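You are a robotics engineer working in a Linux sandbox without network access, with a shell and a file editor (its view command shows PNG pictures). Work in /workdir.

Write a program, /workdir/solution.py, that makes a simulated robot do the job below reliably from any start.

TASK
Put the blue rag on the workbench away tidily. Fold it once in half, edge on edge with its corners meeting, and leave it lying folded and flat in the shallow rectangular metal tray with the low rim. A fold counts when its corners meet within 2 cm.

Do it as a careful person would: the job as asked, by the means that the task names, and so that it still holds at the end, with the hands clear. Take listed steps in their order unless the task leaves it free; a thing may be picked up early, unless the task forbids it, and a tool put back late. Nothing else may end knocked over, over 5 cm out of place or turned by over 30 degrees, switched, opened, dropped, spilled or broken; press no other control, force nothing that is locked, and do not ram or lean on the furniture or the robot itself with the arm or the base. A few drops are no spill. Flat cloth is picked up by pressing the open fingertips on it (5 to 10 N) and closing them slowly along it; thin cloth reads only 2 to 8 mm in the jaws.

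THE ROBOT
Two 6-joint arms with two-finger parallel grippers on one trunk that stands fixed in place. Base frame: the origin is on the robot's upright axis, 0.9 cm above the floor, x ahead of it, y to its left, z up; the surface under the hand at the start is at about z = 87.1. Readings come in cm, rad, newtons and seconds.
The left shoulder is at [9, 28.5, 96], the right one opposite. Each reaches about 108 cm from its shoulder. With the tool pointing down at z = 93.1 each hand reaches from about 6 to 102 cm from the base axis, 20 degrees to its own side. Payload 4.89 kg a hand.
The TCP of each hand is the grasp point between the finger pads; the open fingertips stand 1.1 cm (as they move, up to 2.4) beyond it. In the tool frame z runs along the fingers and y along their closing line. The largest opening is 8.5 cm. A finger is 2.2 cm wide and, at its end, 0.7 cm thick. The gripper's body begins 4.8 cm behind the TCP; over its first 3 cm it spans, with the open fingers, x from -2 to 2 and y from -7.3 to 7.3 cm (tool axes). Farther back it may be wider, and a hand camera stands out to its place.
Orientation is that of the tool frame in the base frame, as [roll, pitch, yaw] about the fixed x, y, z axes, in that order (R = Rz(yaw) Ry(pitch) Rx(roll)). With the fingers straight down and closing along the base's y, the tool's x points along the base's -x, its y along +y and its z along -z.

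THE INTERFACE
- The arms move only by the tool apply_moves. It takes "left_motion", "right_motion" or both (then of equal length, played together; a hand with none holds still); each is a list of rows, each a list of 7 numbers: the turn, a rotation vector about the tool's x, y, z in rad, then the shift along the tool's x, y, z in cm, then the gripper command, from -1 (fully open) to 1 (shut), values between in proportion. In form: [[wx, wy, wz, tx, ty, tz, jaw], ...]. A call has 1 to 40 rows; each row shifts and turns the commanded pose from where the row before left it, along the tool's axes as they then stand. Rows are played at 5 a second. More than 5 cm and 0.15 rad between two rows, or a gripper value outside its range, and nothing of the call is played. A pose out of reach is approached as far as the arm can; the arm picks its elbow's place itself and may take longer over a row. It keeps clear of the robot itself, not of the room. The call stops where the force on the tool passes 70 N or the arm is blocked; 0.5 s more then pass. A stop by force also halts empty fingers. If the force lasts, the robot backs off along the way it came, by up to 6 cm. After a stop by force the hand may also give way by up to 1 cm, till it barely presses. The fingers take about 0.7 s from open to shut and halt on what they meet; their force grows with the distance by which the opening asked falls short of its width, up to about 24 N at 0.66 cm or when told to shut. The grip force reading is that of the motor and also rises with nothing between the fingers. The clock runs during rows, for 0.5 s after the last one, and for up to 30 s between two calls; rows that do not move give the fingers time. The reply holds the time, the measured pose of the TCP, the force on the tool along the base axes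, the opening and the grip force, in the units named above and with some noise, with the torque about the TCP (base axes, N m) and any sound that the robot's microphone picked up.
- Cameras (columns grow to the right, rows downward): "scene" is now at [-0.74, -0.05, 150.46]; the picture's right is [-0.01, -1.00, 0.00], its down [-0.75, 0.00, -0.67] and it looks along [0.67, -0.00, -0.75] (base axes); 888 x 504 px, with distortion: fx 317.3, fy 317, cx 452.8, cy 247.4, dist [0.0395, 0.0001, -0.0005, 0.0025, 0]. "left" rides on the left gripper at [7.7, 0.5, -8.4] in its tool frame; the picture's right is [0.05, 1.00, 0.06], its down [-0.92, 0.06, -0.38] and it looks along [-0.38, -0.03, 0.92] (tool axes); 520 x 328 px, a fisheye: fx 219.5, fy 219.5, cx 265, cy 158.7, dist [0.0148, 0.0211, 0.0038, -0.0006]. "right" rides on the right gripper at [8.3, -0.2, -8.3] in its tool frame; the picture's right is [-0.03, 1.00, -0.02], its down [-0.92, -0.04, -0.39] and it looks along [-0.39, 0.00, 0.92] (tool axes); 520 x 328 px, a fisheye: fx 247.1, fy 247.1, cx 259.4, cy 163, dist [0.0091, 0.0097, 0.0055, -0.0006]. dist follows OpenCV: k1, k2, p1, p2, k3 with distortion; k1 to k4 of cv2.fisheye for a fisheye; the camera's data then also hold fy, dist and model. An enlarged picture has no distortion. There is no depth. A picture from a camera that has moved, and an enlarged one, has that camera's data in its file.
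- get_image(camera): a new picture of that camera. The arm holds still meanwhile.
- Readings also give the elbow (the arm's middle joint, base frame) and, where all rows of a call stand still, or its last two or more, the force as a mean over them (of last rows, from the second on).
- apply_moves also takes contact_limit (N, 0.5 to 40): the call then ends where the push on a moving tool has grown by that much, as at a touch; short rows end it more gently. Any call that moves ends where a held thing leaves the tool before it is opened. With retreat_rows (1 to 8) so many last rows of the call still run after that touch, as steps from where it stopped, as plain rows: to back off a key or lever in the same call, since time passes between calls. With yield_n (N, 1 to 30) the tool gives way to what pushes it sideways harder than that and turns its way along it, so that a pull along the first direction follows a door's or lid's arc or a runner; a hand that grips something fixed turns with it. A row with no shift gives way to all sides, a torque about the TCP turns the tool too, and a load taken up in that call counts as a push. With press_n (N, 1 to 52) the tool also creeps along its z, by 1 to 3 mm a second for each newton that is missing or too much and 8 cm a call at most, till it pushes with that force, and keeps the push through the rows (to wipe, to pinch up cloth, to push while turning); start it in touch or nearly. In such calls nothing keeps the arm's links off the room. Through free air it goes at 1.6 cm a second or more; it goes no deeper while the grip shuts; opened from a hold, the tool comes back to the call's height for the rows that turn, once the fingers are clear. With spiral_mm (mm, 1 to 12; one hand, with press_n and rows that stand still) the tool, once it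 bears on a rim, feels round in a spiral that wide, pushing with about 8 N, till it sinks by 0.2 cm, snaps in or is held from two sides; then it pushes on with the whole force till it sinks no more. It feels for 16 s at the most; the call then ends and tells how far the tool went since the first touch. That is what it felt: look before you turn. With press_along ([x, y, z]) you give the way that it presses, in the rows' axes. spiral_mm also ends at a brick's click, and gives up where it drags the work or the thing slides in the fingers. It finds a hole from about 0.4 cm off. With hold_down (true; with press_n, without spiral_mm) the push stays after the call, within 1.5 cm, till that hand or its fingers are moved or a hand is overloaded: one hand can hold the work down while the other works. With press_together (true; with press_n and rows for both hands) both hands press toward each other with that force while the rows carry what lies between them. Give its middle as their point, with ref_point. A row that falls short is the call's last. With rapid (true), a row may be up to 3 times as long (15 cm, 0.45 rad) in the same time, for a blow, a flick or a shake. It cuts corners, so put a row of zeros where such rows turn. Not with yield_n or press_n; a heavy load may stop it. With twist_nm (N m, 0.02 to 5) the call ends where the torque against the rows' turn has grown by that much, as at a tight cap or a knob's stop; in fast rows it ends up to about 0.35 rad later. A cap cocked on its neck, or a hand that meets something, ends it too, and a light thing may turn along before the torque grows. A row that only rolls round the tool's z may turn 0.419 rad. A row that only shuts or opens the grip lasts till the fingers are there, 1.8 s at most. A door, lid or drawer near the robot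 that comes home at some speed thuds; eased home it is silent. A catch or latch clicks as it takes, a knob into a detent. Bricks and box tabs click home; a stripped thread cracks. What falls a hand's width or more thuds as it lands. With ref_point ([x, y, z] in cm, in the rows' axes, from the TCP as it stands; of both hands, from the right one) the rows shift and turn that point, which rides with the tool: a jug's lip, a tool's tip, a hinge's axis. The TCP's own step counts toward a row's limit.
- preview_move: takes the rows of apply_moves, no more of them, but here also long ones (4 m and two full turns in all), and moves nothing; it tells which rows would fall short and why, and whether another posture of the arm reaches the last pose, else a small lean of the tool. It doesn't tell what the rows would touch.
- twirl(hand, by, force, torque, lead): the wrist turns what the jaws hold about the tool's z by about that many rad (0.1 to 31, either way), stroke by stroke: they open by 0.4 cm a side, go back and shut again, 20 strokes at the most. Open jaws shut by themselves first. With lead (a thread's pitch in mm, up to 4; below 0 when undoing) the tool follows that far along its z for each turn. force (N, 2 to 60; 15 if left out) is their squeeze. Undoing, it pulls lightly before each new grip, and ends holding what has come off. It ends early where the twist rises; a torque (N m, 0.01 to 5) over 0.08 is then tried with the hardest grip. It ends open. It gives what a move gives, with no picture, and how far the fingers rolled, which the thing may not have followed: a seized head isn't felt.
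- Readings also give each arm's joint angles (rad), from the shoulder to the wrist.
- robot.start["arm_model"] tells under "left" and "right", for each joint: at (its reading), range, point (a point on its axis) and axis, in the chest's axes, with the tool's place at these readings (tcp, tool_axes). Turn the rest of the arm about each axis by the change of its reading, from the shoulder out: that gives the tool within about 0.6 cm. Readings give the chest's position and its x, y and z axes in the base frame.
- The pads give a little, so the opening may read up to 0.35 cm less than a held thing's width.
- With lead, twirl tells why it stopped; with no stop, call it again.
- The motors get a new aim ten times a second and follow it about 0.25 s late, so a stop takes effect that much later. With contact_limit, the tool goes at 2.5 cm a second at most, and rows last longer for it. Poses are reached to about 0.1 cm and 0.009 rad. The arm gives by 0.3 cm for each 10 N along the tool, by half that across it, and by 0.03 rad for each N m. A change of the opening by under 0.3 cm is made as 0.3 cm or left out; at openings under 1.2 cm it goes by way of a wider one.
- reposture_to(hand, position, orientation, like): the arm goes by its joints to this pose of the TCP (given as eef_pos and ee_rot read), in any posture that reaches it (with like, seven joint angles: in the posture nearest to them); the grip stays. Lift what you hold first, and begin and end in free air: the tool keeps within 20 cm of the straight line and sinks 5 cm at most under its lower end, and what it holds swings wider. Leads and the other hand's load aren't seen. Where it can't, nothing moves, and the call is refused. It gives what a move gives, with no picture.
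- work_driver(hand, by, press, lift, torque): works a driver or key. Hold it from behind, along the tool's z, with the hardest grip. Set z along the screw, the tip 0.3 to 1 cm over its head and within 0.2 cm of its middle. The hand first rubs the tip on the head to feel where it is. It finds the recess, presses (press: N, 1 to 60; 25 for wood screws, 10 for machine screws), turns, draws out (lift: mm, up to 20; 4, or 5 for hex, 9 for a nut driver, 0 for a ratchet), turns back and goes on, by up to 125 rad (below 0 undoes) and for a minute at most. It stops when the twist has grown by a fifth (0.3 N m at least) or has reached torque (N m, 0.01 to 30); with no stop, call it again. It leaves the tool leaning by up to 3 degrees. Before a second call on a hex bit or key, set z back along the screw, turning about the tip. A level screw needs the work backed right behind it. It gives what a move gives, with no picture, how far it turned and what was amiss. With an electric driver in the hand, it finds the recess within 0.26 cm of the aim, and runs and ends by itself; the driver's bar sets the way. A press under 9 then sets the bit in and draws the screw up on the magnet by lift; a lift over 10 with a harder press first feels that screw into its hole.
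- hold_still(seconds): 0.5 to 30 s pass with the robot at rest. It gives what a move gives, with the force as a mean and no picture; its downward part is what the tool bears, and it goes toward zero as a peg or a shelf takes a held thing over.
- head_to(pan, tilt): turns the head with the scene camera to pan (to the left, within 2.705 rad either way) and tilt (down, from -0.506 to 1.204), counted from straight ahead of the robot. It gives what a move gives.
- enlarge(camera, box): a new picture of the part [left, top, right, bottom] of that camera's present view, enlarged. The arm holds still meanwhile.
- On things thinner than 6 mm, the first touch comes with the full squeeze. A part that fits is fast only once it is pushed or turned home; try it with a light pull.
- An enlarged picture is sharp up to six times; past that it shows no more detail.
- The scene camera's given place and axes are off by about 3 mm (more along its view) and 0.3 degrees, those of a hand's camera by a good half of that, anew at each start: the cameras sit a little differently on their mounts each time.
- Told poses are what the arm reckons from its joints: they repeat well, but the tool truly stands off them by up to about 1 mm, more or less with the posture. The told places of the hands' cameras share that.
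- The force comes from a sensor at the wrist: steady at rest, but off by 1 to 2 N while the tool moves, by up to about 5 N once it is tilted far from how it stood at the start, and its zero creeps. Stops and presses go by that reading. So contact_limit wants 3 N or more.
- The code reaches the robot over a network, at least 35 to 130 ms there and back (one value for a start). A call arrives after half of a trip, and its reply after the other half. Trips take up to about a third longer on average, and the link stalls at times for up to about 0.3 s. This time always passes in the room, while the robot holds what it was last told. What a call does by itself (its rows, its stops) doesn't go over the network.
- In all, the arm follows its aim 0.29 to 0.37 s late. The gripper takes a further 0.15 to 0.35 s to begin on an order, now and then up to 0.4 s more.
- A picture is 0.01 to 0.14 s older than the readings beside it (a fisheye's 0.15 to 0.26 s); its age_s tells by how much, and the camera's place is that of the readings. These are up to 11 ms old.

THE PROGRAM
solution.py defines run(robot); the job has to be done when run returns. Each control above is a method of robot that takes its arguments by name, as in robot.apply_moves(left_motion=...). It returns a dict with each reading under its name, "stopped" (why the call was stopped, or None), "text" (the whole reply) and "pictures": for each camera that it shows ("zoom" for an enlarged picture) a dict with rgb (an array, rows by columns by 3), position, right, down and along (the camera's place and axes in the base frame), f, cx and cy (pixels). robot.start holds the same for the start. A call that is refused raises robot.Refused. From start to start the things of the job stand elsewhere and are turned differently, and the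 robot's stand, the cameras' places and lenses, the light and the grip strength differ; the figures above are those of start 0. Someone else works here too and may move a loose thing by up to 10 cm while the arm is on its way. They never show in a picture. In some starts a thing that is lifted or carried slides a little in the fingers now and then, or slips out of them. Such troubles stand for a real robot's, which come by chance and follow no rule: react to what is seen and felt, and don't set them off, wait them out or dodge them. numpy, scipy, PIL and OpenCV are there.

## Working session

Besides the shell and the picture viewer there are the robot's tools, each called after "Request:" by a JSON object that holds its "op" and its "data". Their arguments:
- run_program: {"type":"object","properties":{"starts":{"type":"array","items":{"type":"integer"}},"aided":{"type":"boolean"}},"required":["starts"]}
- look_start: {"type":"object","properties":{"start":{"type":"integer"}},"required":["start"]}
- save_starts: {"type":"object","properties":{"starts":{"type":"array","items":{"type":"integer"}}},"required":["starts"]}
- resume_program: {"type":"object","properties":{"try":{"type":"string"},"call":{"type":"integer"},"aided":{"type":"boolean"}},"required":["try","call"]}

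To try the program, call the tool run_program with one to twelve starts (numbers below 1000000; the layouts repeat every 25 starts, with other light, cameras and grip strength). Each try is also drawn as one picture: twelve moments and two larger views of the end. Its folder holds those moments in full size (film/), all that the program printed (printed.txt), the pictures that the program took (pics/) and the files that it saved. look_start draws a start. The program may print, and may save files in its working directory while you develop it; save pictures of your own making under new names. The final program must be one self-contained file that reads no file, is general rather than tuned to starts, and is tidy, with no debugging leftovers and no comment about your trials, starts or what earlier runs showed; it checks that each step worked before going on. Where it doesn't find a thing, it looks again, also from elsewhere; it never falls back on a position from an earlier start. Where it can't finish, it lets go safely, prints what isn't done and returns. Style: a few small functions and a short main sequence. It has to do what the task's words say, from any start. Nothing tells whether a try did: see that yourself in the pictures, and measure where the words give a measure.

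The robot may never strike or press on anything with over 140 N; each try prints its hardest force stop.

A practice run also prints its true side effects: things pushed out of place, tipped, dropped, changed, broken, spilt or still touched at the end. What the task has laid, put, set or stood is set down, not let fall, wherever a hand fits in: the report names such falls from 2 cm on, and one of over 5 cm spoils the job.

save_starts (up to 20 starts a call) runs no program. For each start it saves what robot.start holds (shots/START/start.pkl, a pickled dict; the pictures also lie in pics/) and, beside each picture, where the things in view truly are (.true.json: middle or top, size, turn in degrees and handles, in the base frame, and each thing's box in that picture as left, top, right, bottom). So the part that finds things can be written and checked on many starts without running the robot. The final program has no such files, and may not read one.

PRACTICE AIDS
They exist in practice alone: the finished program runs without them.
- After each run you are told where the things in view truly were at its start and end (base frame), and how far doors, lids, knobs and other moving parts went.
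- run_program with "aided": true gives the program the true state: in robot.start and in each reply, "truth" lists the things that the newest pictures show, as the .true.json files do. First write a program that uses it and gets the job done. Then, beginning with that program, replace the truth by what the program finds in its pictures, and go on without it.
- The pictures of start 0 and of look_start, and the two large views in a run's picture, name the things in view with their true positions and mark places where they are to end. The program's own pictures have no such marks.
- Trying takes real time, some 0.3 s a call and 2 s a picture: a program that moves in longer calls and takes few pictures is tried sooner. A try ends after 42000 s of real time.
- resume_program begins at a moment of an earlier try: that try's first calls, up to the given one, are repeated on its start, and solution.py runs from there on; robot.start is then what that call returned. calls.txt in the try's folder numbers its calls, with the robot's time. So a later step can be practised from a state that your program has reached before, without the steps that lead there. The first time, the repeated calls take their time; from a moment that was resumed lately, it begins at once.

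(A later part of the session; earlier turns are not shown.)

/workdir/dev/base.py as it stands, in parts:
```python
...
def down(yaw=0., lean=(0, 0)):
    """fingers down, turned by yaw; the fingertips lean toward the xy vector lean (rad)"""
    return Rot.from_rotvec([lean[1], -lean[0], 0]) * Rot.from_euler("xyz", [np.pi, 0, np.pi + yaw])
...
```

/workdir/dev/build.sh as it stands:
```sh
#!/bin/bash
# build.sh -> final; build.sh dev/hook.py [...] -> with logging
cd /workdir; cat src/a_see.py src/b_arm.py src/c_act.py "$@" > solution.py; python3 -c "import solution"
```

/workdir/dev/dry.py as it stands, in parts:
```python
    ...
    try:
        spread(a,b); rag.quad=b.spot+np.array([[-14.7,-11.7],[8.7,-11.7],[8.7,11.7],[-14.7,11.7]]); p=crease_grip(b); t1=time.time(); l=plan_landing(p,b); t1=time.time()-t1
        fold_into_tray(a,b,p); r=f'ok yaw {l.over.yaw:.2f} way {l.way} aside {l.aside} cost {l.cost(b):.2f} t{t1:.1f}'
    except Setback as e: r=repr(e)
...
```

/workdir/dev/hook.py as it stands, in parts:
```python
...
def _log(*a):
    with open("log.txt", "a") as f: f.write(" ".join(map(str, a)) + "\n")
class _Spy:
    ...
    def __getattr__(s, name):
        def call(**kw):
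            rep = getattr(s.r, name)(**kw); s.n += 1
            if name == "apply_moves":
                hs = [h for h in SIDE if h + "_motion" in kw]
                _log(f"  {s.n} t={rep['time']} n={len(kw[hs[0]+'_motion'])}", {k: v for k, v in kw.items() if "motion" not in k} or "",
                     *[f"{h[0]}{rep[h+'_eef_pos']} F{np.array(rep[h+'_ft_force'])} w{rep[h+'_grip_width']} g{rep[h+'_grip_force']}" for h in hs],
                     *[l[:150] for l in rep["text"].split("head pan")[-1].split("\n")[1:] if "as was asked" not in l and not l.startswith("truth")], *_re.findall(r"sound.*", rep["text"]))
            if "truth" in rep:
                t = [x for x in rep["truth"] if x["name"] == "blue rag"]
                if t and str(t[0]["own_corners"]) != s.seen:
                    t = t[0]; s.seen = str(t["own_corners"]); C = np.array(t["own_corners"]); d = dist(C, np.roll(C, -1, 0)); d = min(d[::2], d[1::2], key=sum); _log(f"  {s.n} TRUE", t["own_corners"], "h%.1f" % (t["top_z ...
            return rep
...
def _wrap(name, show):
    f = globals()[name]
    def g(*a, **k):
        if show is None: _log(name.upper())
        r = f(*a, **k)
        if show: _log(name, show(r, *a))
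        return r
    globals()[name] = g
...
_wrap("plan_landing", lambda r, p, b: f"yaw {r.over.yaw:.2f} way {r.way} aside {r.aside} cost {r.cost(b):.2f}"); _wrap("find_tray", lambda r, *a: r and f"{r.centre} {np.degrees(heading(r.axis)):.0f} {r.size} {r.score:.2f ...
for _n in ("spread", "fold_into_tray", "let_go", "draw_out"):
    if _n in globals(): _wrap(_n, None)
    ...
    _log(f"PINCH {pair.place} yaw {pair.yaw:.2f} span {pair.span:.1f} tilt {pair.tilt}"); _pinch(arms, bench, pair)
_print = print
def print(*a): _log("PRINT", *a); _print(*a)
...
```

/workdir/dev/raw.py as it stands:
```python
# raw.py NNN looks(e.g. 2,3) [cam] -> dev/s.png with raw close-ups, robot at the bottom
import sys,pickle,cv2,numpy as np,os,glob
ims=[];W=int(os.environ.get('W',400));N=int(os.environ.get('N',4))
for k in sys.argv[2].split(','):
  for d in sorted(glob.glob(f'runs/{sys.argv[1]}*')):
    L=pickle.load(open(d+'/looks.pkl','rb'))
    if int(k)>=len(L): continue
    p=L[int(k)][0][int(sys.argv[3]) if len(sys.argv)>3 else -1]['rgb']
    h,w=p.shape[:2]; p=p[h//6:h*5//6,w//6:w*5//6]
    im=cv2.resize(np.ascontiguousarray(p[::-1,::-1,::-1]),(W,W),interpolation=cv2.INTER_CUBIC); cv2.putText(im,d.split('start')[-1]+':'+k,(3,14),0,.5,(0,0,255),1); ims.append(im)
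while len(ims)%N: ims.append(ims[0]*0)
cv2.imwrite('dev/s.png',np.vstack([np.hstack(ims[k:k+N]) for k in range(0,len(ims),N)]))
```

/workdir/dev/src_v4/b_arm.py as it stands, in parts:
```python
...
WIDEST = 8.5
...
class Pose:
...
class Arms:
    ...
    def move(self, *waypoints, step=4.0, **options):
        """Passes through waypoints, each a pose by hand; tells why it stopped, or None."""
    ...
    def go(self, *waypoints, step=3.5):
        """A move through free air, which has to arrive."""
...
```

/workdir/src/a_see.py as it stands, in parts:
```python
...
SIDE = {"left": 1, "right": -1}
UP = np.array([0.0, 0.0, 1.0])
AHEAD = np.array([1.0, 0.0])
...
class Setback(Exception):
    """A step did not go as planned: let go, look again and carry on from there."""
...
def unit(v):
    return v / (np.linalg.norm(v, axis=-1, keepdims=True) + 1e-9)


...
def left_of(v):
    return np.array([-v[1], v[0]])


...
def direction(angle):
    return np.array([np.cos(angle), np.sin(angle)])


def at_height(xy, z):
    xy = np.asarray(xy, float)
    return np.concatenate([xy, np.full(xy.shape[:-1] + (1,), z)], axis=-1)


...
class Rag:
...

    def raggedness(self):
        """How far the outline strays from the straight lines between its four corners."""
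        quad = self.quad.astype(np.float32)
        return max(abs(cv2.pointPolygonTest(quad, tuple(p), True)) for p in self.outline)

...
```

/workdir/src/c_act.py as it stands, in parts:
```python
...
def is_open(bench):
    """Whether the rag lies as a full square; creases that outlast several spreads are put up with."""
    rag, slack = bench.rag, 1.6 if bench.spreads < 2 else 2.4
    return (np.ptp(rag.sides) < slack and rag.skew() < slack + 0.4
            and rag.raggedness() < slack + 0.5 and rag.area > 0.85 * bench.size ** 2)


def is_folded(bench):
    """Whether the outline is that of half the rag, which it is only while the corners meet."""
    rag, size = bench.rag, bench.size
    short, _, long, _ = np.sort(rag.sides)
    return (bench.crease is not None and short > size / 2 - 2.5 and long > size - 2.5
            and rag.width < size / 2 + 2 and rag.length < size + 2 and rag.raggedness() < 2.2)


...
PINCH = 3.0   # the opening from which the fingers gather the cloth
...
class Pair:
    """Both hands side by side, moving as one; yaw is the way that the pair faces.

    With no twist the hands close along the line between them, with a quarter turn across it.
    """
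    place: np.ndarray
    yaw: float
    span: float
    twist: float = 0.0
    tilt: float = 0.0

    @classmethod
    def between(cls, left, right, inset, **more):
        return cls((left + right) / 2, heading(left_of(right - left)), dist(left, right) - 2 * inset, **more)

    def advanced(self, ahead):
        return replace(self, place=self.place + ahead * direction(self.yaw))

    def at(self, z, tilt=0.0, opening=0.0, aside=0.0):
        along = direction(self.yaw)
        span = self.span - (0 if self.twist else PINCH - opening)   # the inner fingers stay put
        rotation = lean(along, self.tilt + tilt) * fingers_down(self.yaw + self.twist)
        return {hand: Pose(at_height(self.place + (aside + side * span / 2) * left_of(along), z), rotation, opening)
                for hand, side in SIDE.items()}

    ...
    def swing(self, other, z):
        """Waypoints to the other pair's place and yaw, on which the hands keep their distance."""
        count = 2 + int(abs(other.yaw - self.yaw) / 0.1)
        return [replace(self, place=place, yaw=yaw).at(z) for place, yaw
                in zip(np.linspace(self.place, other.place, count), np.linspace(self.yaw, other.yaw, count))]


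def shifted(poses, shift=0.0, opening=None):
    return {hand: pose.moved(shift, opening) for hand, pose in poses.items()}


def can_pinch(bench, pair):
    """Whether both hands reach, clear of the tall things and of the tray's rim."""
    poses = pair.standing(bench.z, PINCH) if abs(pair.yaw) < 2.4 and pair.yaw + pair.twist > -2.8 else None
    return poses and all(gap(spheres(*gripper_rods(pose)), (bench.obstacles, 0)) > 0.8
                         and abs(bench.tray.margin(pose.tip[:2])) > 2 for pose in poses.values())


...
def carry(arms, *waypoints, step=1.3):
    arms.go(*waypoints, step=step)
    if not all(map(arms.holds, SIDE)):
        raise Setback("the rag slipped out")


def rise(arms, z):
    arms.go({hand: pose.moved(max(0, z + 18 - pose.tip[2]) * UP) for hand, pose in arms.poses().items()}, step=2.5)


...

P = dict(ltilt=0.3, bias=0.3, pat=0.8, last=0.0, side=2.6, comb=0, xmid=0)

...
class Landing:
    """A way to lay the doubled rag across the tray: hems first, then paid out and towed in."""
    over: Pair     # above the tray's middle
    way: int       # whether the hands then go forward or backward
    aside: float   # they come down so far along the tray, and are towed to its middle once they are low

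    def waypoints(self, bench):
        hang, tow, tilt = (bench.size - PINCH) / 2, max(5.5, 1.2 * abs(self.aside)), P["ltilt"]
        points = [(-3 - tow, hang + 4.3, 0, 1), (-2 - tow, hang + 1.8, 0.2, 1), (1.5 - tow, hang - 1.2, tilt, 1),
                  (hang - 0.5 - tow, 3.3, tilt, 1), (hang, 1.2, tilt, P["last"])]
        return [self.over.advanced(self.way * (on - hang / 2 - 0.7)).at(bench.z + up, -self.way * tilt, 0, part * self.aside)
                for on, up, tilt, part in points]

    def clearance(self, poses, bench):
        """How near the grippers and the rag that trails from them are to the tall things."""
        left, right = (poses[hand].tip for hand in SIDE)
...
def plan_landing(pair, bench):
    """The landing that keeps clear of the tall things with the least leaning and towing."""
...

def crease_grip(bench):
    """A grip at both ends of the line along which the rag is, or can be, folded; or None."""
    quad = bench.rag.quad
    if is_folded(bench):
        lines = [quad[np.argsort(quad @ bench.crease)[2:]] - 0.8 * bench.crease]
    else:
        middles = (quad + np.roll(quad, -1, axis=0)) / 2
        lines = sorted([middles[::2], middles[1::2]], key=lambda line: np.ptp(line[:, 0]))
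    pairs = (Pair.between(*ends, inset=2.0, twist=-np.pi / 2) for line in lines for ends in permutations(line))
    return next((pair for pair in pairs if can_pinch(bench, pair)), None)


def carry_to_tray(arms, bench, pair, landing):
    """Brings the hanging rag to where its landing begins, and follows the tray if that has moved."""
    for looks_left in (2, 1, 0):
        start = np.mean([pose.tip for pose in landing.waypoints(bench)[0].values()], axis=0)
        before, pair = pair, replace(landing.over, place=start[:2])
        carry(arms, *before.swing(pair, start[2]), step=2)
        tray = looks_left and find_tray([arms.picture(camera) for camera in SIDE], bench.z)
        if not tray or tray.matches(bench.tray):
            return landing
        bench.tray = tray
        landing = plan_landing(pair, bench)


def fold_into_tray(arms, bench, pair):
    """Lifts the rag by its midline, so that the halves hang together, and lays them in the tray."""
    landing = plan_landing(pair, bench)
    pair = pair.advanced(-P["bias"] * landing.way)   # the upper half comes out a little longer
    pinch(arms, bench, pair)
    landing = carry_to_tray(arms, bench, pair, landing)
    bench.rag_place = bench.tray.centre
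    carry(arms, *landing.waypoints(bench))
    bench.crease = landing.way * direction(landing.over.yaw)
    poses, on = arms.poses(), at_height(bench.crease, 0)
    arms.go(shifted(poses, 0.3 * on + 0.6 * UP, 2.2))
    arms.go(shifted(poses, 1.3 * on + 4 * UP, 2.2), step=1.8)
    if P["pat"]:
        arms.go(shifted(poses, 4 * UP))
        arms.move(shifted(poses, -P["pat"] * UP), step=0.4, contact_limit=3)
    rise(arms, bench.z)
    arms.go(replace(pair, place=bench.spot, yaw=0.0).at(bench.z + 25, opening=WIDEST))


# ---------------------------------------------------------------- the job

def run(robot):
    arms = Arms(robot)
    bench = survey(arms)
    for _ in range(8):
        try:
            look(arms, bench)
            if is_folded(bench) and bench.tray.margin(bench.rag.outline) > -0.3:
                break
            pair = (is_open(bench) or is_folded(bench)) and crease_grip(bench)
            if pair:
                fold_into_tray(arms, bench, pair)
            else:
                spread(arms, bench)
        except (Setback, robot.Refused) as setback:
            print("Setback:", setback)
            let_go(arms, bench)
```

```bash
cd /workdir && cp -r src dev/src_v5 && python3 - <<'E'
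c=open('src/c_act.py').read()
def rep(s,o,n):
    assert s.count(o)==1,(o,s.count(o)); return s.replace(o,n)
c=rep(c,'''    tilt: float = 0.0

    @classmethod''','''    tilt: float = 0.0
    anchor: int = 0

    @classmethod''')
c=rep(c,'''        return {hand: Pose(at_height(self.place + (aside''','''        place = self.place + self.anchor * (PINCH - opening) / 2 * along
        return {hand: Pose(at_height(place + (aside''')
c=rep(c,'''once they are low

''','''once they are low
    tow: float = 5.5

''')
c=rep(c,'max(5.5, 1.2 * abs(self.aside))','max(self.tow, 1.2 * abs(self.aside))')
i=c.index('def crease_grip'); j=c.index('def carry_to_tray')
c=c[:i]+'''def line_grip(bench, *lines):
    """A grip across both ends of the first of these lines that the hands can take."""
    for left, right in (ends for line in lines for ends in permutations(line)):
        pair = Pair.between(left, right, inset=2.0, twist=-np.pi / 2)
        if can_pinch(bench, pair):
            return pair
    raise Setback("the rag cannot be taken where it lies")


'''+c[j:]
i=c.index('def fold_into_tray'); j=c.index('# ---------------------------------------------------------------- the job')
c=c[:i]+'''def lay_down(arms, bench, landing):
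    bench.rag_place = landing.over.place
    carry(arms, *landing.waypoints(bench))
    bench.crease = landing.way * direction(landing.over.yaw)
    poses, on = arms.poses(), at_height(bench.crease, 0)
    arms.go(shifted(poses, 0.3 * on + 0.6 * UP, 2.2))
    arms.go(shifted(poses, 1.3 * on + 4 * UP, 2.2), step=1.8)
    if landing.tow < 6 or P["pat1"]:
        arms.go(shifted(poses, 4 * UP))
        arms.move(shifted(poses, -P["pat"] * UP), step=0.4, contact_limit=3)
    rise(arms, bench.z)
    arms.go(replace(landing.over, place=bench.spot, yaw=0.0).at(bench.z + 25, opening=WIDEST))


def fold(arms, bench):
    """Lifts the rag by its midline, so that the halves hang together, and lays them down."""
    pair = line_grip(bench, *bench.rag.midlines()).advanced(-P["bias"])   # the upper half comes out a little longer
    landing = Landing(replace(pair, place=bench.spot - 8 * AHEAD, yaw=0.0), way=1, aside=0, tow=P["tow"])
    pinch(arms, bench, pair)
    carry(arms, *pair.swing(landing.over, bench.z + bench.size / 2 + 2.8), step=2)
    lay_down(arms, bench, landing)


def put_in_tray(arms, bench):
    quad = bench.rag.quad
    pair = line_grip(bench, quad[np.argsort(quad @ bench.crease)[2:]] - P["cin"] * bench.crease)
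    landing = plan_landing(pair, bench)
    pinch(arms, bench, replace(pair, anchor=-P["anchor"] * np.sign(bench.crease @ direction(pair.yaw))))
    lay_down(arms, bench, carry_to_tray(arms, bench, pair, landing))


'''+c[j:]
c=rep(c,'''            pair = (is_open(bench) or is_folded(bench)) and crease_grip(bench)
            if pair:
                fold_into_tray(arms, bench, pair)
''','''            if is_folded(bench):
                put_in_tray(arms, bench)
            elif is_open(bench):
                fold(arms, bench)
''')
c=rep(c,'comb=0, xmid=0)','comb=0, tow=11, pat1=1, cin=0.3, anchor=1)')
open('src/c_act.py','w').write(c)
a=open('src/a_see.py').read()
a=rep(a,'''    def raggedness(self):''','''    def midlines(self):
        """The ends of the two lines that mirror the corners onto each other best, the crosswise one first."""
        first, second = self.quad[2:] - self.quad[:2]
        half = (first + second + left_of(first - second)) / 8
        halves = sorted([half, left_of(half)], key=lambda h: abs(h[0]))
        return [self.quad.mean(axis=0) + [h, -h] for h in halves]

    def raggedness(self):''')
open('src/a_see.py','w').write(a)
h=open('dev/hook.py').read()
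i=h.index('for _n in ("spread"'); j=h.index('_print = print')
h=h[:i]+'''for _n in ("spread", "fold", "put_in_tray", "let_go", "draw_out"):
    if _n in globals(): _wrap(_n, None)
_pinch = pinch; _st = {}
def _stat(r, arms, bench):
    if not (arms.robot.seen and bench.crease is not None and "C" in _st): return ""
    C0, p = _st["C"], _st["pair"]; C1 = np.array(eval(arms.robot.seen)); out = []
    a = (C0[:, :2] - p.place) @ direction(p.yaw); l = (C0[:, :2] - p.place) @ left_of(direction(p.yaw))
    V = unit(C1[l > 0].mean(0) - C1[l < 0].mean(0))[:2]
    for sd in (1, -1):
        near, far = np.argmax(sd * l - a), np.argmax(sd * l + a); d = C1[near] - C1[far]
        out.append(np.array([-d[:2] @ bench.crease, d[:2] @ V, np.linalg.norm(d)]))
    _log("STAT L", out[0], "R", out[1], arms.robot.h); return ""
_wrap("look", _stat)
def pinch(arms, bench, pair):
    if pair.twist and bench.crease is None: _st.update(pair=pair, C=np.array(eval(arms.robot.seen or "[]")))
    _log(f"PINCH {pair.place} yaw {pair.yaw:.2f} span {pair.span:.1f} tilt {pair.tilt}"); _pinch(arms, bench, pair)
    _log("GRIP", *[arms.readings[h + "_grip_width"] for h in SIDE])
'''+h[j:]
h=rep(h,'''d = min(d[::2], d[1::2], key=sum);''','''d = min(d[::2], d[1::2], key=sum); s.h = "h%.1f" % (t["top_z"] - C[:, 2].min());''')
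open('dev/hook.py','w').write(h)
d=open('dev/dry.py').read()
d=rep(d,'''p=crease_grip(b); t1=time.time(); l=plan_landing(p,b); t1=time.time()-t1
        fold_into_tray(a,b,p);''','''p=line_grip(b,*rag.midlines()); t1=time.time(); l=plan_landing(p,b); t1=time.time()-t1
        fold(a,b); rag.quad=b.spot+np.array([[-14,-11.7],[-2,-11.7],[-2,11.7],[-14,11.7]]); put_in_tray(a,b);''')
open('dev/dry.py','w').write(d)
E
cat > dev/st.sh <<'E'
#!/bin/bash
# st.sh NNN: per end [near half longer by, near half further left by, distance]
for d in /workdir/runs/$1_start${2:-*}; do f=$d/log.txt; echo "${d##*_start} $(grep -o '^VAR.*\|^SPREAD\|^STAT.*\|^GRIP.*\|way.*aside [-0-9.]*\|^PRINT.*' $f | sed 's/STAT/|/; s/GRIP/g/; s/VAR [0-9]*//' | tr -s ' ' | tr '\n' ' ') $(grep '^look c' $f | tail -1 | grep -o 'box.*rag[0-9.]*\|margin [-0-9.]*' | tr '\n' ' ')"; done
E
cat > dev/var.py <<'E'

VAR = {0: dict(), 6: dict(), 1: dict(anchor=0), 9: dict(anchor=0), 3: dict(pat1=0), 8: dict(cin=-0.3)}
E
dev/build.sh dev/hook.py dev/var.py; python3 dev/dry.py | cut -c1-3,85-
```

```text
0 1 ok yaw 1.52 way -1 aside 6.0 cost 1.03 t1.8 342 -0.0 0.5 4.4
2 1] ok yaw 1.38 way -1 aside 6.0 cost 0.96 t1.8 336 -0.0 0.5 4.4
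3 9ok yaw 1.62 way -1 aside 4.5 cost 0.87 t1.9 341 -0.3 0.5 4.6
4 2)] ok yaw 1.69 way -1 aside 4.5 cost 1.15 t1.9 342 -0.1 0.5 5.0
5 1 ok yaw -0.17 way 1 aside 0.0 cost 0.48 t1.6 332 -0.0 0.5 3.8
6 1 ok yaw 0.28 way 1 aside 0.0 cost 0.47 t1.6 335 -0.0 0.52 3.9
7 1 ok yaw 1.62 way -1 aside 1.5 cost 0.68 t1.7 343 -0.2 0.5 4.4
10 ] ok yaw 1.69 way -1 aside 3.0 cost 1.14 t1.8 347 -0.1 0.61 4.8
1 1)] ok yaw 1.40 way -1 aside 4.5 cost 1.09 t2.0 339 -0.1 0.5 4.8
8 8ok yaw 1.75 way -1 aside 4.5 cost 0.97 t2.5 343 -0.2 0.59 6.1
12 e)] ok yaw 1.17 way -1 aside 0.0 cost 0.21 t1.3 359 -0.2 0.35 3.3
```

Request:
{"op": "run_program", "data": {"starts": [125,131,126,134,128,133], "aided": true}}

```text
start 125: the program ran to its end; ended at 122 s after 68 calls; force stops 0; side effects: none; picture: runs/018_start125/film.png
truly, at the start (base frame, cm): blue rag middle [72.2, 10.3, 87.1], its own corners [[61.4, -3.4, 87.1], [85.2, -0.8, 87.2], [82.7, 23.3, 87.1], [58.9, 20.6, 87.2]], 100% lying open; hatch lid pan top [75.8, -22.5, 87.2], turned -3.0 degrees; rough welded bracket middle [59.8, 48.4, 87.7], turned 4.0 degrees; sander switch middle [77.8, 54.8, 91.3], turned to -0.0 degrees (shut 0.0, open 36.0); hatch lid pan middle [75.8, -22.5, 87.9], turned -3.0 degrees; rough welded bracket middle [66.5, 67.4, 87.7], turned 44.0 degrees; sanding disc middle [88.3, 56.2, 99.6], turned to 0.0 degrees (shut 0.0, open 360.0); parts scale tare button middle [89.2, 21.2, 89.0], slid to -0.0 (shut 0.0, open 0.2)
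truly, at the end (base frame, cm): blue rag middle [75.0, -23.5, 87.7], its own corners [[87.9, -19.7, 87.5], [86.5, -15.8, 87.5], [62.5, -17.7, 87.5], [63.9, -19.3, 87.5]], 55% lying open; hatch lid pan top [75.8, -22.5, 87.2], turned -3.0 degrees; hatch lid pan middle [75.8, -22.5, 87.9], turned -3.0 degrees; hand brush middle [99.7, -14.1, 90.9], turned 7.0 degrees; parts bin middle [100.4, 1.1, 93.3], turned -90.0 degrees
truly, parts that move: sander switch turns from 0 (shut) to 36 (open) degrees: -0 at the start, -0 to -0 on the way, -0 at the end; sanding disc turns from 0 (shut) to 360 (open) degrees: 0 at the start, 0 to 0 on the way, 0 at the end; parts scale tare button slides from 0 (shut) to 2 (open) mm: -0 at the start, -0 to -0 on the way, -0 at the end; right workbench drawer slides from 0 (shut) to 385 (open) mm: 0 at the start, 0 to 0 on the way, 0 at the end

start 131: the program ran to its end; ended at 108 s after 72 calls; force stops 0; side effects: none; picture: runs/018_start131/film.png
truly, at the start (base frame, cm): blue rag middle [79.9, -0.1, 89.0], its own corners [[67.8, -12.8, 89.0], [91.7, -12.3, 89.1], [91.5, 11.8, 89.0], [67.6, 11.4, 89.1]], 100% lying open; hatch lid pan top [76.0, -33.2, 89.1], turned -74.0 degrees; rough welded bracket middle [75.8, 39.1, 89.6], turned 35.0 degrees; hatch lid pan middle [76.0, -33.2, 89.8], turned -74.0 degrees; rough welded bracket middle [74.8, 56.7, 89.6], turned -11.0 degrees
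truly, at the end (base frame, cm): blue rag middle [76.3, -33.5, 89.6], its own corners [[74.8, -46.9, 89.6], [74.5, -47.2, 89.5], [66.7, -24.4, 89.8], [68.4, -23.6, 89.7]], 53% lying open; hatch lid pan top [76.0, -33.2, 89.1], turned -74.0 degrees; hatch lid pan middle [76.0, -33.2, 89.8], turned -74.0 degrees; hand brush middle [104.9, -28.0, 92.8], turned 2.0 degrees
truly, parts that move: parts scale tare button slides from 0 (shut) to 2 (open) mm: -0 at the start, -0 to -0 on the way, -0 at the end; sanding disc turns from 0 (shut) to 360 (open) degrees: 0 at the start, 0 to 0 on the way, 0 at the end; sander switch turns from 0 (shut) to 36 (open) degrees: -0 at the start, -0 to -0 on the way, -0 at the end; right workbench drawer slides from 0 (shut) to 385 (open) mm: 0 at the start, 0 to 0 on the way, 0 at the end

start 126: the program ran to its end; ended at 131 s after 68 calls; force stops 0; side effects: none; picture: runs/018_start126/film.png
truly, at the start (base frame, cm): blue rag middle [73.1, -4.6, 88.0], its own corners [[60.1, -16.3, 88.0], [83.9, -17.7, 88.0], [85.6, 6.4, 88.0], [61.7, 7.8, 88.1]], 100% lying open; hatch lid pan top [70.7, -35.1, 88.1], turned -10.0 degrees; hatch lid pan middle [70.7, -35.1, 88.7], turned -10.0 degrees; rough welded bracket middle [66.9, 36.2, 88.6], turned -19.0 degrees; hand brush middle [96.2, -31.0, 91.8], turned -2.0 degrees
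truly, at the end (base frame, cm): blue rag middle [70.9, -36.5, 88.5], its own corners [[84.2, -34.1, 88.4], [84.2, -33.1, 88.4], [60.7, -27.6, 88.4], [60.5, -30.0, 88.4]], 54% lying open; hatch lid pan top [70.7, -35.1, 88.1], turned -10.0 degrees; hatch lid pan middle [70.7, -35.1, 88.7], turned -10.0 degrees; hand brush middle [96.2, -31.0, 91.8], turned -2.0 degrees
truly, parts that move: sanding disc turns from 0 (shut) to 360 (open) degrees: 0 at the start, 0 to 0 on the way, 0 at the end; sander switch turns from 0 (shut) to 36 (open) degrees: -0 at the start, -0 to -0 on the way, -0 at the end; parts scale tare button slides from 0 (shut) to 2 (open) mm: -0 at the start, -0 to -0 on the way, -0 at the end; right workbench drawer slides from 0 (shut) to 385 (open) mm: 0 at the start, 0 to 0 on the way, 0 at the end

start 134: the program ran to its end; ended at 112 s after 73 calls; force stops 0; side effects: none; picture: runs/018_start134/film.png
truly, at the start (base frame, cm): blue rag middle [78.0, 1.3, 87.8], its own corners [[65.9, -11.3, 87.8], [89.8, -11.0, 87.8], [89.6, 13.2, 87.8], [65.7, 12.8, 87.8]], 100% lying open; hatch lid pan top [73.4, -28.9, 87.9], turned -79.0 degrees; rough welded bracket middle [70.4, 36.5, 88.3], turned 64.0 degrees; hatch lid pan middle [73.4, -28.9, 88.5], turned -79.0 degrees; rough welded bracket middle [79.5, 51.2, 88.3], turned -23.0 degrees; sander switch middle [87.8, 45.0, 92.0], turned to -0.0 degrees (shut 0.0, open 36.0); sanding disc middle [98.4, 45.4, 100.2], turned to 0.0 degrees (shut 0.0, open 360.0)
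truly, at the end (base frame, cm): blue rag middle [73.6, -29.7, 88.3], its own corners [[71.7, -43.4, 88.3], [70.7, -43.0, 88.2], [64.9, -19.6, 88.5], [65.7, -20.0, 88.5]], 54% lying open; hatch lid pan top [73.4, -28.9, 87.9], turned -79.0 degrees; hatch lid pan middle [73.4, -28.9, 88.5], turned -79.0 degrees; hand brush middle [103.0, -24.7, 91.6], turned 2.0 degrees
truly, parts that move: sander switch turns from 0 (shut) to 36 (open) degrees: -0 at the start, -0 to -0 on the way, -0 at the end; sanding disc turns from 0 (shut) to 360 (open) degrees: 0 at the start, 0 to 0 on the way, 0 at the end; parts scale tare button slides from 0 (shut) to 2 (open) mm: -0 at the start, -0 to -0 on the way, -0 at the end; right workbench drawer slides from 0 (shut) to 385 (open) mm: 0 at the start, 0 to 0 on the way, 0 at the end

start 128: the program ran to its end; ended at 113 s after 71 calls; force stops 0; side effects: none; picture: runs/018_start128/film.png
truly, at the start (base frame, cm): blue rag middle [74.3, 13.7, 89.0], its own corners [[63.7, -0.2, 89.0], [87.4, 2.9, 89.1], [84.5, 26.9, 89.0], [60.8, 23.7, 89.1]], 100% lying open; hatch lid pan top [78.0, -17.4, 89.1], turned 3.0 degrees; rough welded bracket middle [67.9, 53.4, 89.6], turned -12.0 degrees; hatch lid pan middle [78.0, -17.4, 89.8], turned 3.0 degrees; rough welded bracket middle [66.8, 67.5, 89.6], turned 13.0 degrees; sander switch middle [79.0, 58.3, 93.2], turned to -0.0 degrees (shut 0.0, open 36.0); sanding disc middle [89.4, 59.9, 101.5], turned to 0.0 degrees (shut 0.0, open 360.0)
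truly, at the end (base frame, cm): blue rag middle [78.3, -19.4, 89.6], its own corners [[91.2, -14.2, 89.5], [90.3, -13.1, 89.5], [66.2, -13.7, 89.4], [67.0, -14.2, 89.4]], 53% lying open; hatch lid pan top [78.0, -17.4, 89.1], turned 3.0 degrees; hatch lid pan middle [78.0, -17.4, 89.8], turned 3.0 degrees; hand brush middle [102.0, -7.4, 92.8], turned 9.0 degrees
truly, parts that move: sander switch turns from 0 (shut) to 36 (open) degrees: -0 at the start, -0 to -0 on the way, -0 at the end; sanding disc turns from 0 (shut) to 360 (open) degrees: 0 at the start, 0 to 0 on the way, 0 at the end; parts scale tare button slides from 0 (shut) to 2 (open) mm: -0 at the start, -0 to -0 on the way, -0 at the end; right workbench drawer slides from 0 (shut) to 385 (open) mm: 0 at the start, 0 to 0 on the way, 0 at the end

start 133: the program ran to its end; ended at 111 s after 68 calls; force stops 0; side effects: none; picture: runs/018_start133/film.png
truly, at the start (base frame, cm): blue rag middle [78.8, 13.6, 88.1], its own corners [[68.2, -0.4, 88.1], [91.9, 2.7, 88.1], [89.0, 26.7, 88.1], [65.3, 23.7, 88.2]], 100% lying open; hatch lid pan top [83.1, -13.7, 88.2], turned 10.0 degrees; rough welded bracket middle [70.8, 51.0, 88.7], turned 75.0 degrees; sander switch middle [83.6, 58.1, 92.3], turned to -0.0 degrees (shut 0.0, open 36.0); rough welded bracket middle [70.4, 67.2, 88.7], turned 46.0 degrees; sanding disc middle [94.1, 59.7, 100.5], turned to 0.0 degrees (shut 0.0, open 360.0); hatch lid pan middle [83.1, -13.7, 88.8], turned 10.0 degrees; parts scale tare button middle [100.5, 30.6, 89.9], slid to -0.0 (shut 0.0, open 0.2)
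truly, at the end (base frame, cm): blue rag middle [83.0, -13.2, 88.7], its own corners [[94.6, -6.2, 88.5], [93.8, -4.6, 88.5], [70.1, -9.2, 88.5], [70.9, -10.6, 88.5]], 56% lying open; hatch lid pan top [83.1, -13.7, 88.2], turned 10.0 degrees; hatch lid pan middle [83.1, -13.7, 88.8], turned 10.0 degrees; hand brush middle [106.1, -3.5, 91.9], turned 8.0 degrees
truly, parts that move: sander switch turns from 0 (shut) to 36 (open) degrees: -0 at the start, -0 to -0 on the way, -0 at the end; sanding disc turns from 0 (shut) to 360 (open) degrees: 0 at the start, 0 to 0 on the way, 0 at the end; parts scale tare button slides from 0 (shut) to 2 (open) mm: -0 at the start, -0 to -0 on the way, -0 at the end; right workbench drawer slides from 0 (shut) to 385 (open) mm: 0 at the start, 0 to 0 on the way, 0 at the end
```

```bash
cd /workdir && dev/st.sh 018; W=300 N=6 python3 dev/raw.py 018 2,3
```

```text
125  {} g 0.37 0.65 | L [-0.9 -0.1 0.9] R [-0.7 -0. 0.7] h1.3 way -1 aside 4.5 g 0.43 0.19 | L [-1.6 -1.3 2.1] R [-3.8 -1.3 4.1] h1.6  box 24.7x13.4 rag1.1 margin 0.8 
126  {'anchor': 0} g 0.2 0.2 | L [-0.4 -0.6 0.7] R [-0.3 -0.4 0.5] h0.9 way -1 aside 4.5 g 0.36 0.32 | L [-2.4 -0.3 2.4] R [-1. -0.2 1. ] h1.4  box 24.9x13.3 rag1.0 margin 1.0 
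128  {'pat1': 0} g 0.23 0.23 | L [ 0.1 -0.5 0.5] R [-0.2 -0.6 0.6] h1.3 way -1 aside 3.0 g 0.2 0.33 | L [-0.6 -0.8 0.9] R [-1.2 -0.9 1.4] h1.1  box 24.9x12.8 rag1.0 margin 1.1 
131  {} g 0.3 0.63 | L [-1. 0.1 1. ] R [-0.5 -0. 0.5] h1.0 way 1 aside 0.0 g 0.18 0.3 | L [-1.9 0.3 1.9] R [-0.4 0.2 0.4] h1.4  box 24.2x13.1 rag1.0 margin 1.5 
133  {'cin': -0.3} g 0.2 0.64 | L [-0.4 -0.2 0.4] R [-0.2 -0.3 0.4] h1.0 way -1 aside 4.5 g 0.16 0.16 | L [-1.5 -0.5 1.6] R [-1.7 -0.5 1.8] h1.3  box 24.8x13.5 rag0.9 margin 1.7 
134  {'anchor': 0} g 0.65 0.68 | L [ 0. -0.4 0.4] R [-0.3 -0.4 0.5] h0.8 way 1 aside 0.0 g 0.34 0.65 | L [-0.7 -0.6 0.9] R [-0.9 -0.6 1.1] h1.2  box 25.2x12.9 rag1.1 margin 0.8 
```

View /workdir/dev/s.png

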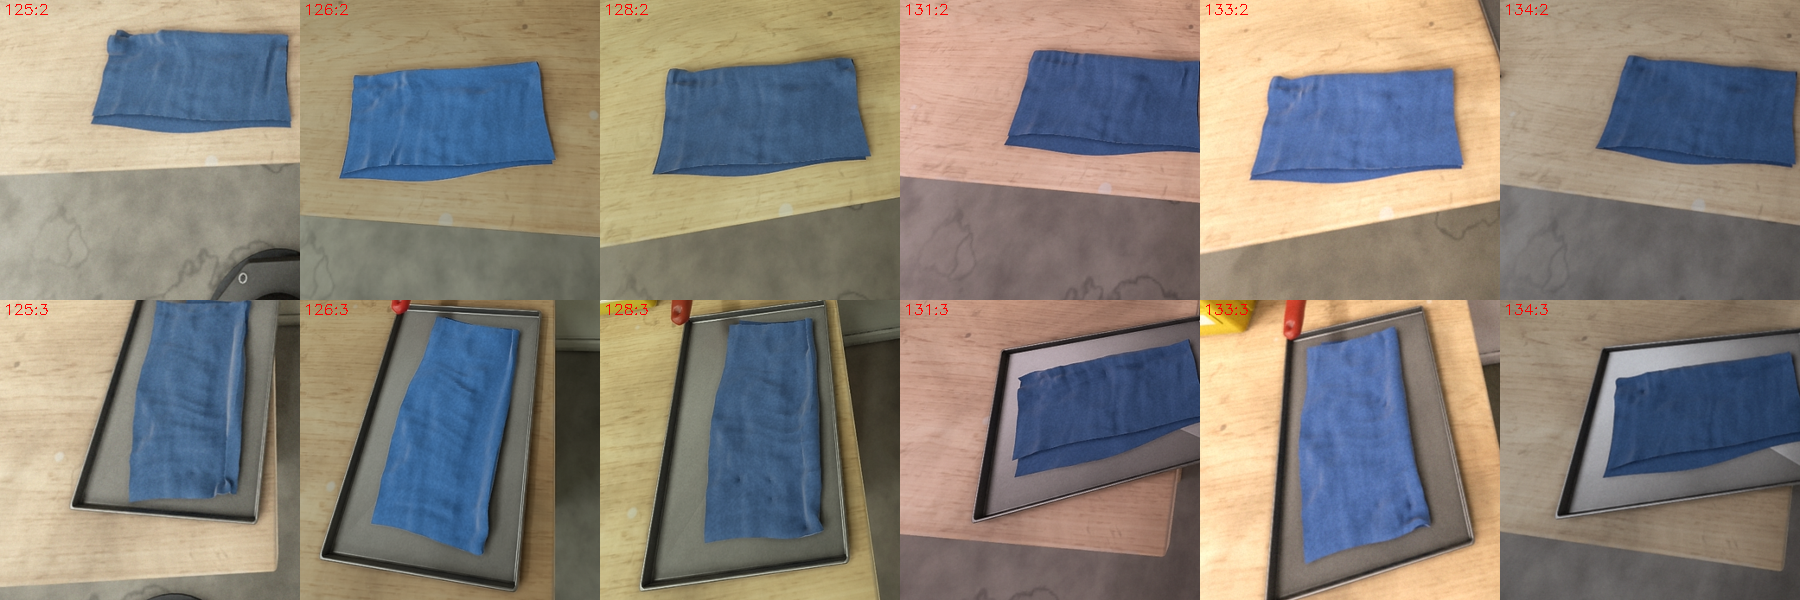

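```bash
cd /workdir && sed -i 's/bias=0.3, pat=0.8/bias=-0.15, pat=0.8/; s/pat1=1, cin=0.3, anchor=1/pat1=0, cin=-0.2, anchor=1/' src/c_act.py && cat > dev/var.py <<'E'

VAR = {1: dict(anchor=0), 9: dict(anchor=0), 11: dict(anchor=0)}
E
dev/build.sh dev/hook.py dev/var.py; grep -n "^P =" solution.py
```

```text
733:P = dict(ltilt=0.3, bias=-0.15, pat=0.8, last=0.0, side=2.6, comb=0, tow=11, pat1=0, cin=-0.2, anchor=1)
```

Request:
{"op": "run_program", "data": {"starts": [150,156,151,159,153,158,161,154], "aided": true}}

```text
start 150: the program ran to its end; ended at 99 s after 65 calls; force stops 0; side effects: none; picture: runs/019_start150/film.png
truly, at the start (base frame, cm): blue rag middle [72.2, 10.3, 87.1], its own corners [[61.4, -3.4, 87.1], [85.2, -0.8, 87.2], [82.7, 23.2, 87.1], [58.9, 20.6, 87.2]], 100% lying open; hatch lid pan top [75.8, -22.5, 87.2], turned -3.0 degrees; hatch lid pan middle [75.8, -22.5, 87.9], turned -3.0 degrees; rough welded bracket middle [59.8, 48.4, 87.7], turned 4.0 degrees; parts scale tare button middle [89.2, 21.2, 89.0], slid to -0.0 (shut 0.0, open 0.2); sander switch middle [77.8, 54.8, 91.3], turned to -0.0 degrees (shut 0.0, open 36.0)
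truly, at the end (base frame, cm): blue rag middle [75.3, -22.6, 87.7], its own corners [[87.9, -17.2, 87.6], [88.0, -17.1, 87.8], [63.8, -16.1, 87.5], [63.7, -17.3, 87.5]], 53% lying open; hatch lid pan top [75.8, -22.5, 87.2], turned -3.0 degrees; hatch lid pan middle [75.8, -22.5, 87.9], turned -3.0 degrees; hand brush middle [99.7, -14.1, 90.9], turned 7.0 degrees; parts bin middle [100.4, 1.1, 93.3], turned -90.0 degrees
truly, parts that move: parts scale tare button slides from 0 (shut) to 2 (open) mm: -0 at the start, -0 to -0 on the way, -0 at the end; sander switch turns from 0 (shut) to 36 (open) degrees: -0 at the start, -0 to -0 on the way, -0 at the end; sanding disc turns from 0 (shut) to 360 (open) degrees: 0 at the start, 0 to 0 on the way, 0 at the end; right workbench drawer slides from 0 (shut) to 385 (open) mm: 0 at the start, 0 to 0 on the way, 0 at the end

start 156: the program ran to its end; ended at 124 s after 71 calls; force stops 0; side effects: none; picture: runs/019_start156/film.png
truly, at the start (base frame, cm): blue rag middle [79.9, -0.1, 89.0], its own corners [[67.8, -12.8, 89.0], [91.7, -12.3, 89.1], [91.5, 11.8, 89.0], [67.6, 11.4, 89.1]], 100% lying open; hatch lid pan top [76.0, -33.2, 89.1], turned -74.0 degrees; rough welded bracket middle [75.8, 39.1, 89.6], turned 35.0 degrees; hatch lid pan middle [76.0, -33.2, 89.8], turned -74.0 degrees; sander switch middle [89.6, 43.6, 93.2], turned to -0.0 degrees (shut 0.0, open 36.0); rough welded bracket middle [74.8, 56.7, 89.6], turned -11.0 degrees
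truly, at the end (base frame, cm): blue rag middle [75.3, -33.0, 89.6], its own corners [[73.9, -46.9, 89.5], [72.6, -46.3, 89.5], [66.5, -23.0, 89.8], [67.0, -23.7, 89.8]], 54% lying open; hatch lid pan top [76.0, -33.2, 89.1], turned -74.0 degrees; hatch lid pan middle [76.0, -33.2, 89.8], turned -74.0 degrees; hand brush middle [104.9, -28.0, 92.8], turned 2.0 degrees
truly, parts that move: sander switch turns from 0 (shut) to 36 (open) degrees: -0 at the start, -0 to -0 on the way, -0 at the end; sanding disc turns from 0 (shut) to 360 (open) degrees: 0 at the start, 0 to 0 on the way, 0 at the end; right workbench drawer slides from 0 (shut) to 385 (open) mm: 0 at the start, 0 to 0 on the way, 0 at the end; parts scale tare button slides from 0 (shut) to 2 (open) mm: -0 at the start, -0 to -0 on the way, -0 at the end

start 151: the program ran to its end; ended at 114 s after 66 calls; force stops 0; side effects: none; picture: runs/019_start151/film.png
truly, at the start (base frame, cm): blue rag middle [73.1, -4.6, 88.0], its own corners [[60.1, -16.3, 88.0], [83.9, -17.7, 88.0], [85.6, 6.4, 88.0], [61.7, 7.8, 88.1]], 100% lying open; hatch lid pan top [70.7, -35.1, 88.1], turned -10.0 degrees; hatch lid pan middle [70.7, -35.1, 88.7], turned -10.0 degrees; rough welded bracket middle [66.9, 36.2, 88.6], turned -19.0 degrees; rough welded bracket middle [77.5, 45.0, 88.6], turned 5.0 degrees; sander switch middle [86.2, 38.3, 92.2], turned to -0.0 degrees (shut 0.0, open 36.0)
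truly, at the end (base frame, cm): blue rag middle [68.8, -36.1, 88.5], its own corners [[81.8, -31.3, 88.4], [81.2, -31.3, 88.6], [57.3, -29.7, 88.4], [58.1, -30.0, 88.4]], 51% lying open; hatch lid pan top [70.7, -35.1, 88.1], turned -10.0 degrees; hatch lid pan middle [70.7, -35.1, 88.7], turned -10.0 degrees; hand brush middle [96.2, -31.0, 91.8], turned -2.0 degrees
truly, parts that move: sander switch turns from 0 (shut) to 36 (open) degrees: -0 at the start, -0 to -0 on the way, -0 at the end; sanding disc turns from 0 (shut) to 360 (open) degrees: 0 at the start, 0 to 0 on the way, 0 at the end; parts scale tare button slides from 0 (shut) to 2 (open) mm: -0 at the start, -0 to -0 on the way, -0 at the end; right workbench drawer slides from 0 (shut) to 385 (open) mm: 0 at the start, 0 to 0 on the way, 0 at the end

start 159: the program ran to its end; ended at 103 s after 66 calls; force stops 0; side effects: none; picture: runs/019_start159/film.png
truly, at the start (base frame, cm): blue rag middle [78.0, 1.3, 87.8], its own corners [[65.9, -11.3, 87.8], [89.8, -11.0, 87.8], [89.6, 13.2, 87.8], [65.7, 12.8, 87.8]], 100% lying open; hatch lid pan top [73.4, -28.9, 87.9], turned -79.0 degrees; hatch lid pan middle [73.4, -28.9, 88.5], turned -79.0 degrees; rough welded bracket middle [70.4, 36.5, 88.3], turned 64.0 degrees
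truly, at the end (base frame, cm): blue rag middle [73.0, -28.9, 88.3], its own corners [[69.4, -42.4, 88.3], [69.6, -41.8, 88.2], [65.8, -18.0, 88.5], [65.0, -18.7, 88.6]], 52% lying open; hatch lid pan top [73.4, -28.9, 87.9], turned -79.0 degrees; hatch lid pan middle [73.4, -28.9, 88.5], turned -79.0 degrees; hand brush middle [103.0, -24.7, 91.6], turned 2.0 degrees
truly, parts that move: sanding disc turns from 0 (shut) to 360 (open) degrees: 0 at the start, 0 to 0 on the way, 0 at the end; sander switch turns from 0 (shut) to 36 (open) degrees: -0 at the start, -0 to -0 on the way, -0 at the end; parts scale tare button slides from 0 (shut) to 2 (open) mm: -0 at the start, -0 to -0 on the way, -0 at the end; right workbench drawer slides from 0 (shut) to 385 (open) mm: 0 at the start, 0 to 0 on the way, 0 at the end

start 153: the program ran to its end; ended at 101 s after 65 calls; force stops 0; side effects: none; picture: runs/019_start153/film.png
truly, at the start (base frame, cm): blue rag middle [74.3, 13.7, 89.0], its own corners [[63.7, -0.2, 89.0], [87.4, 2.9, 89.1], [84.5, 26.9, 89.0], [60.8, 23.7, 89.1]], 100% lying open; hatch lid pan top [78.0, -17.4, 89.1], turned 3.0 degrees; rough welded bracket middle [67.9, 53.4, 89.6], turned -12.0 degrees; sander switch middle [79.0, 58.3, 93.2], turned to -0.0 degrees (shut 0.0, open 36.0); rough welded bracket middle [66.8, 67.5, 89.6], turned 13.0 degrees; hatch lid pan middle [78.0, -17.4, 89.8], turned 3.0 degrees; sanding disc middle [89.4, 59.9, 101.5], turned to 0.0 degrees (shut 0.0, open 360.0)
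truly, at the end (base frame, cm): blue rag middle [77.6, -17.1, 89.6], its own corners [[90.2, -11.8, 89.5], [89.2, -9.9, 89.5], [65.2, -11.5, 89.4], [66.1, -12.9, 89.4]], 56% lying open; hatch lid pan top [78.0, -17.4, 89.1], turned 3.0 degrees; hatch lid pan middle [78.0, -17.4, 89.8], turned 3.0 degrees; hand brush middle [102.0, -7.4, 92.8], turned 9.0 degrees
truly, parts that move: sander switch turns from 0 (shut) to 36 (open) degrees: -0 at the start, -0 to -0 on the way, -0 at the end; sanding disc turns from 0 (shut) to 360 (open) degrees: 0 at the start, 0 to 0 on the way, 0 at the end; parts scale tare button slides from 0 (shut) to 2 (open) mm: -0 at the start, -0 to -0 on the way, -0 at the end; right workbench drawer slides from 0 (shut) to 385 (open) mm: 0 at the start, 0 to 0 on the way, 0 at the end

start 158: the program ran to its end; ended at 100 s after 65 calls; force stops 0; side effects: none; picture: runs/019_start158/film.png
truly, at the start (base frame, cm): blue rag middle [78.8, 13.6, 88.1], its own corners [[68.2, -0.3, 88.1], [91.9, 2.8, 88.1], [89.0, 26.7, 88.1], [65.3, 23.7, 88.2]], 100% lying open; hatch lid pan top [83.1, -13.7, 88.2], turned 10.0 degrees; rough welded bracket middle [70.8, 51.0, 88.7], turned 75.0 degrees; hatch lid pan middle [83.1, -13.7, 88.8], turned 10.0 degrees; sander switch middle [83.6, 58.1, 92.3], turned to -0.0 degrees (shut 0.0, open 36.0)
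truly, at the end (base frame, cm): blue rag middle [83.0, -13.5, 88.7], its own corners [[94.3, -5.8, 88.5], [94.4, -5.9, 88.7], [70.5, -9.4, 88.5], [70.5, -10.4, 88.5]], 53% lying open; hatch lid pan top [83.1, -13.7, 88.2], turned 10.0 degrees; hatch lid pan middle [83.1, -13.7, 88.8], turned 10.0 degrees; hand brush middle [106.1, -3.4, 91.9], turned 8.0 degrees
truly, parts that move: sander switch turns from 0 (shut) to 36 (open) degrees: -0 at the start, -0 to -0 on the way, -0 at the end; sanding disc turns from 0 (shut) to 360 (open) degrees: 0 at the start, 0 to 0 on the way, 0 at the end; parts scale tare button slides from 0 (shut) to 2 (open) mm: -0 at the start, -0 to -0 on the way, -0 at the end; right workbench drawer slides from 0 (shut) to 385 (open) mm: 0 at the start, 0 to 0 on the way, 0 at the end

start 161: the program ran to its end; ended at 120 s after 65 calls; force stops 0; side effects: none; picture: runs/019_start161/film.png
truly, at the start (base frame, cm): blue rag middle [77.1, -0.1, 88.1], its own corners [[64.6, -12.4, 88.1], [88.5, -12.8, 88.1], [89.1, 11.4, 88.1], [65.2, 11.8, 88.1]], 100% lying open; hatch lid pan top [74.4, -27.6, 88.2], turned 6.0 degrees; hatch lid pan middle [74.4, -27.6, 88.8], turned 6.0 degrees; rough welded bracket middle [71.5, 41.5, 88.6], turned -2.0 degrees; sander switch middle [88.3, 43.2, 92.3], turned to -0.0 degrees (shut 0.0, open 36.0); rough welded bracket middle [78.5, 58.7, 88.6], turned -6.0 degrees; sanding disc middle [98.9, 43.3, 100.5], turned to 0.0 degrees (shut 0.0, open 360.0); parts scale tare button middle [98.9, 15.9, 89.9], slid to -0.0 (shut 0.0, open 0.2); hand brush middle [101.7, -19.8, 91.9], turned 0.0 degrees; right workbench drawer middle [81.7, -0.9, 74.1], slid to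 0.0 (shut 0.0, open 38.5)
truly, at the end (base frame, cm): blue rag middle [73.7, -27.1, 88.7], its own corners [[85.5, -20.4, 88.5], [84.9, -19.0, 88.5], [61.1, -22.5, 88.5], [61.6, -24.1, 88.5]], 54% lying open; hatch lid pan top [74.4, -27.6, 88.2], turned 6.0 degrees; hatch lid pan middle [74.4, -27.6, 88.8], turned 6.0 degrees; hand brush middle [101.7, -19.8, 91.9], turned 0.0 degrees
truly, parts that move: sander switch turns from 0 (shut) to 36 (open) degrees: -0 at the start, -0 to -0 on the way, -0 at the end; sanding disc turns from 0 (shut) to 360 (open) degrees: 0 at the start, 0 to 0 on the way, 0 at the end; parts scale tare button slides from 0 (shut) to 2 (open) mm: -0 at the start, -0 to -0 on the way, -0 at the end; right workbench drawer slides from 0 (shut) to 385 (open) mm: 0 at the start, 0 to 0 on the way, 0 at the end

start 154: the program ran to its end; ended at 140 s after 86 calls; force stops 0; side effects: none; picture: runs/019_start154/film.png
truly, at the start (base frame, cm): blue rag middle [73.4, -2.1, 87.8], its own corners [[62.1, -14.3, 87.5], [80.1, -15.7, 87.5], [85.8, 7.6, 87.5], [62.2, 9.9, 87.6]], 92% lying open; hatch lid pan top [75.2, -28.2, 87.6], turned 7.0 degrees; hatch lid pan middle [75.2, -28.2, 88.3], turned 7.0 degrees; rough welded bracket middle [74.3, 38.4, 88.1], turned 31.0 degrees; rough welded bracket middle [66.3, 55.1, 88.1], turned -12.0 degrees; sander switch middle [83.9, 42.2, 91.7], turned to -0.0 degrees (shut 0.0, open 36.0)
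truly, at the end (base frame, cm): blue rag middle [75.0, -28.0, 88.3], its own corners [[87.1, -22.0, 88.3], [86.3, -20.3, 88.7], [62.9, -23.2, 88.3], [63.4, -24.1, 88.1]], 54% lying open; hatch lid pan top [75.2, -28.2, 87.6], turned 7.0 degrees; hatch lid pan middle [75.2, -28.2, 88.3], turned 7.0 degrees; hand brush middle [99.5, -20.5, 91.3], turned 2.0 degrees
truly, parts that move: sander switch turns from 0 (shut) to 36 (open) degrees: -0 at the start, -0 to -0 on the way, -0 at the end; sanding disc turns from 0 (shut) to 360 (open) degrees: 0 at the start, 0 to 0 on the way, 0 at the end; parts scale tare button slides from 0 (shut) to 2 (open) mm: -0 at the start, -0 to -0 on the way, -0 at the end; right workbench drawer slides from 0 (shut) to 385 (open) mm: 0 at the start, 0 to 0 on the way, 0 at the end
```

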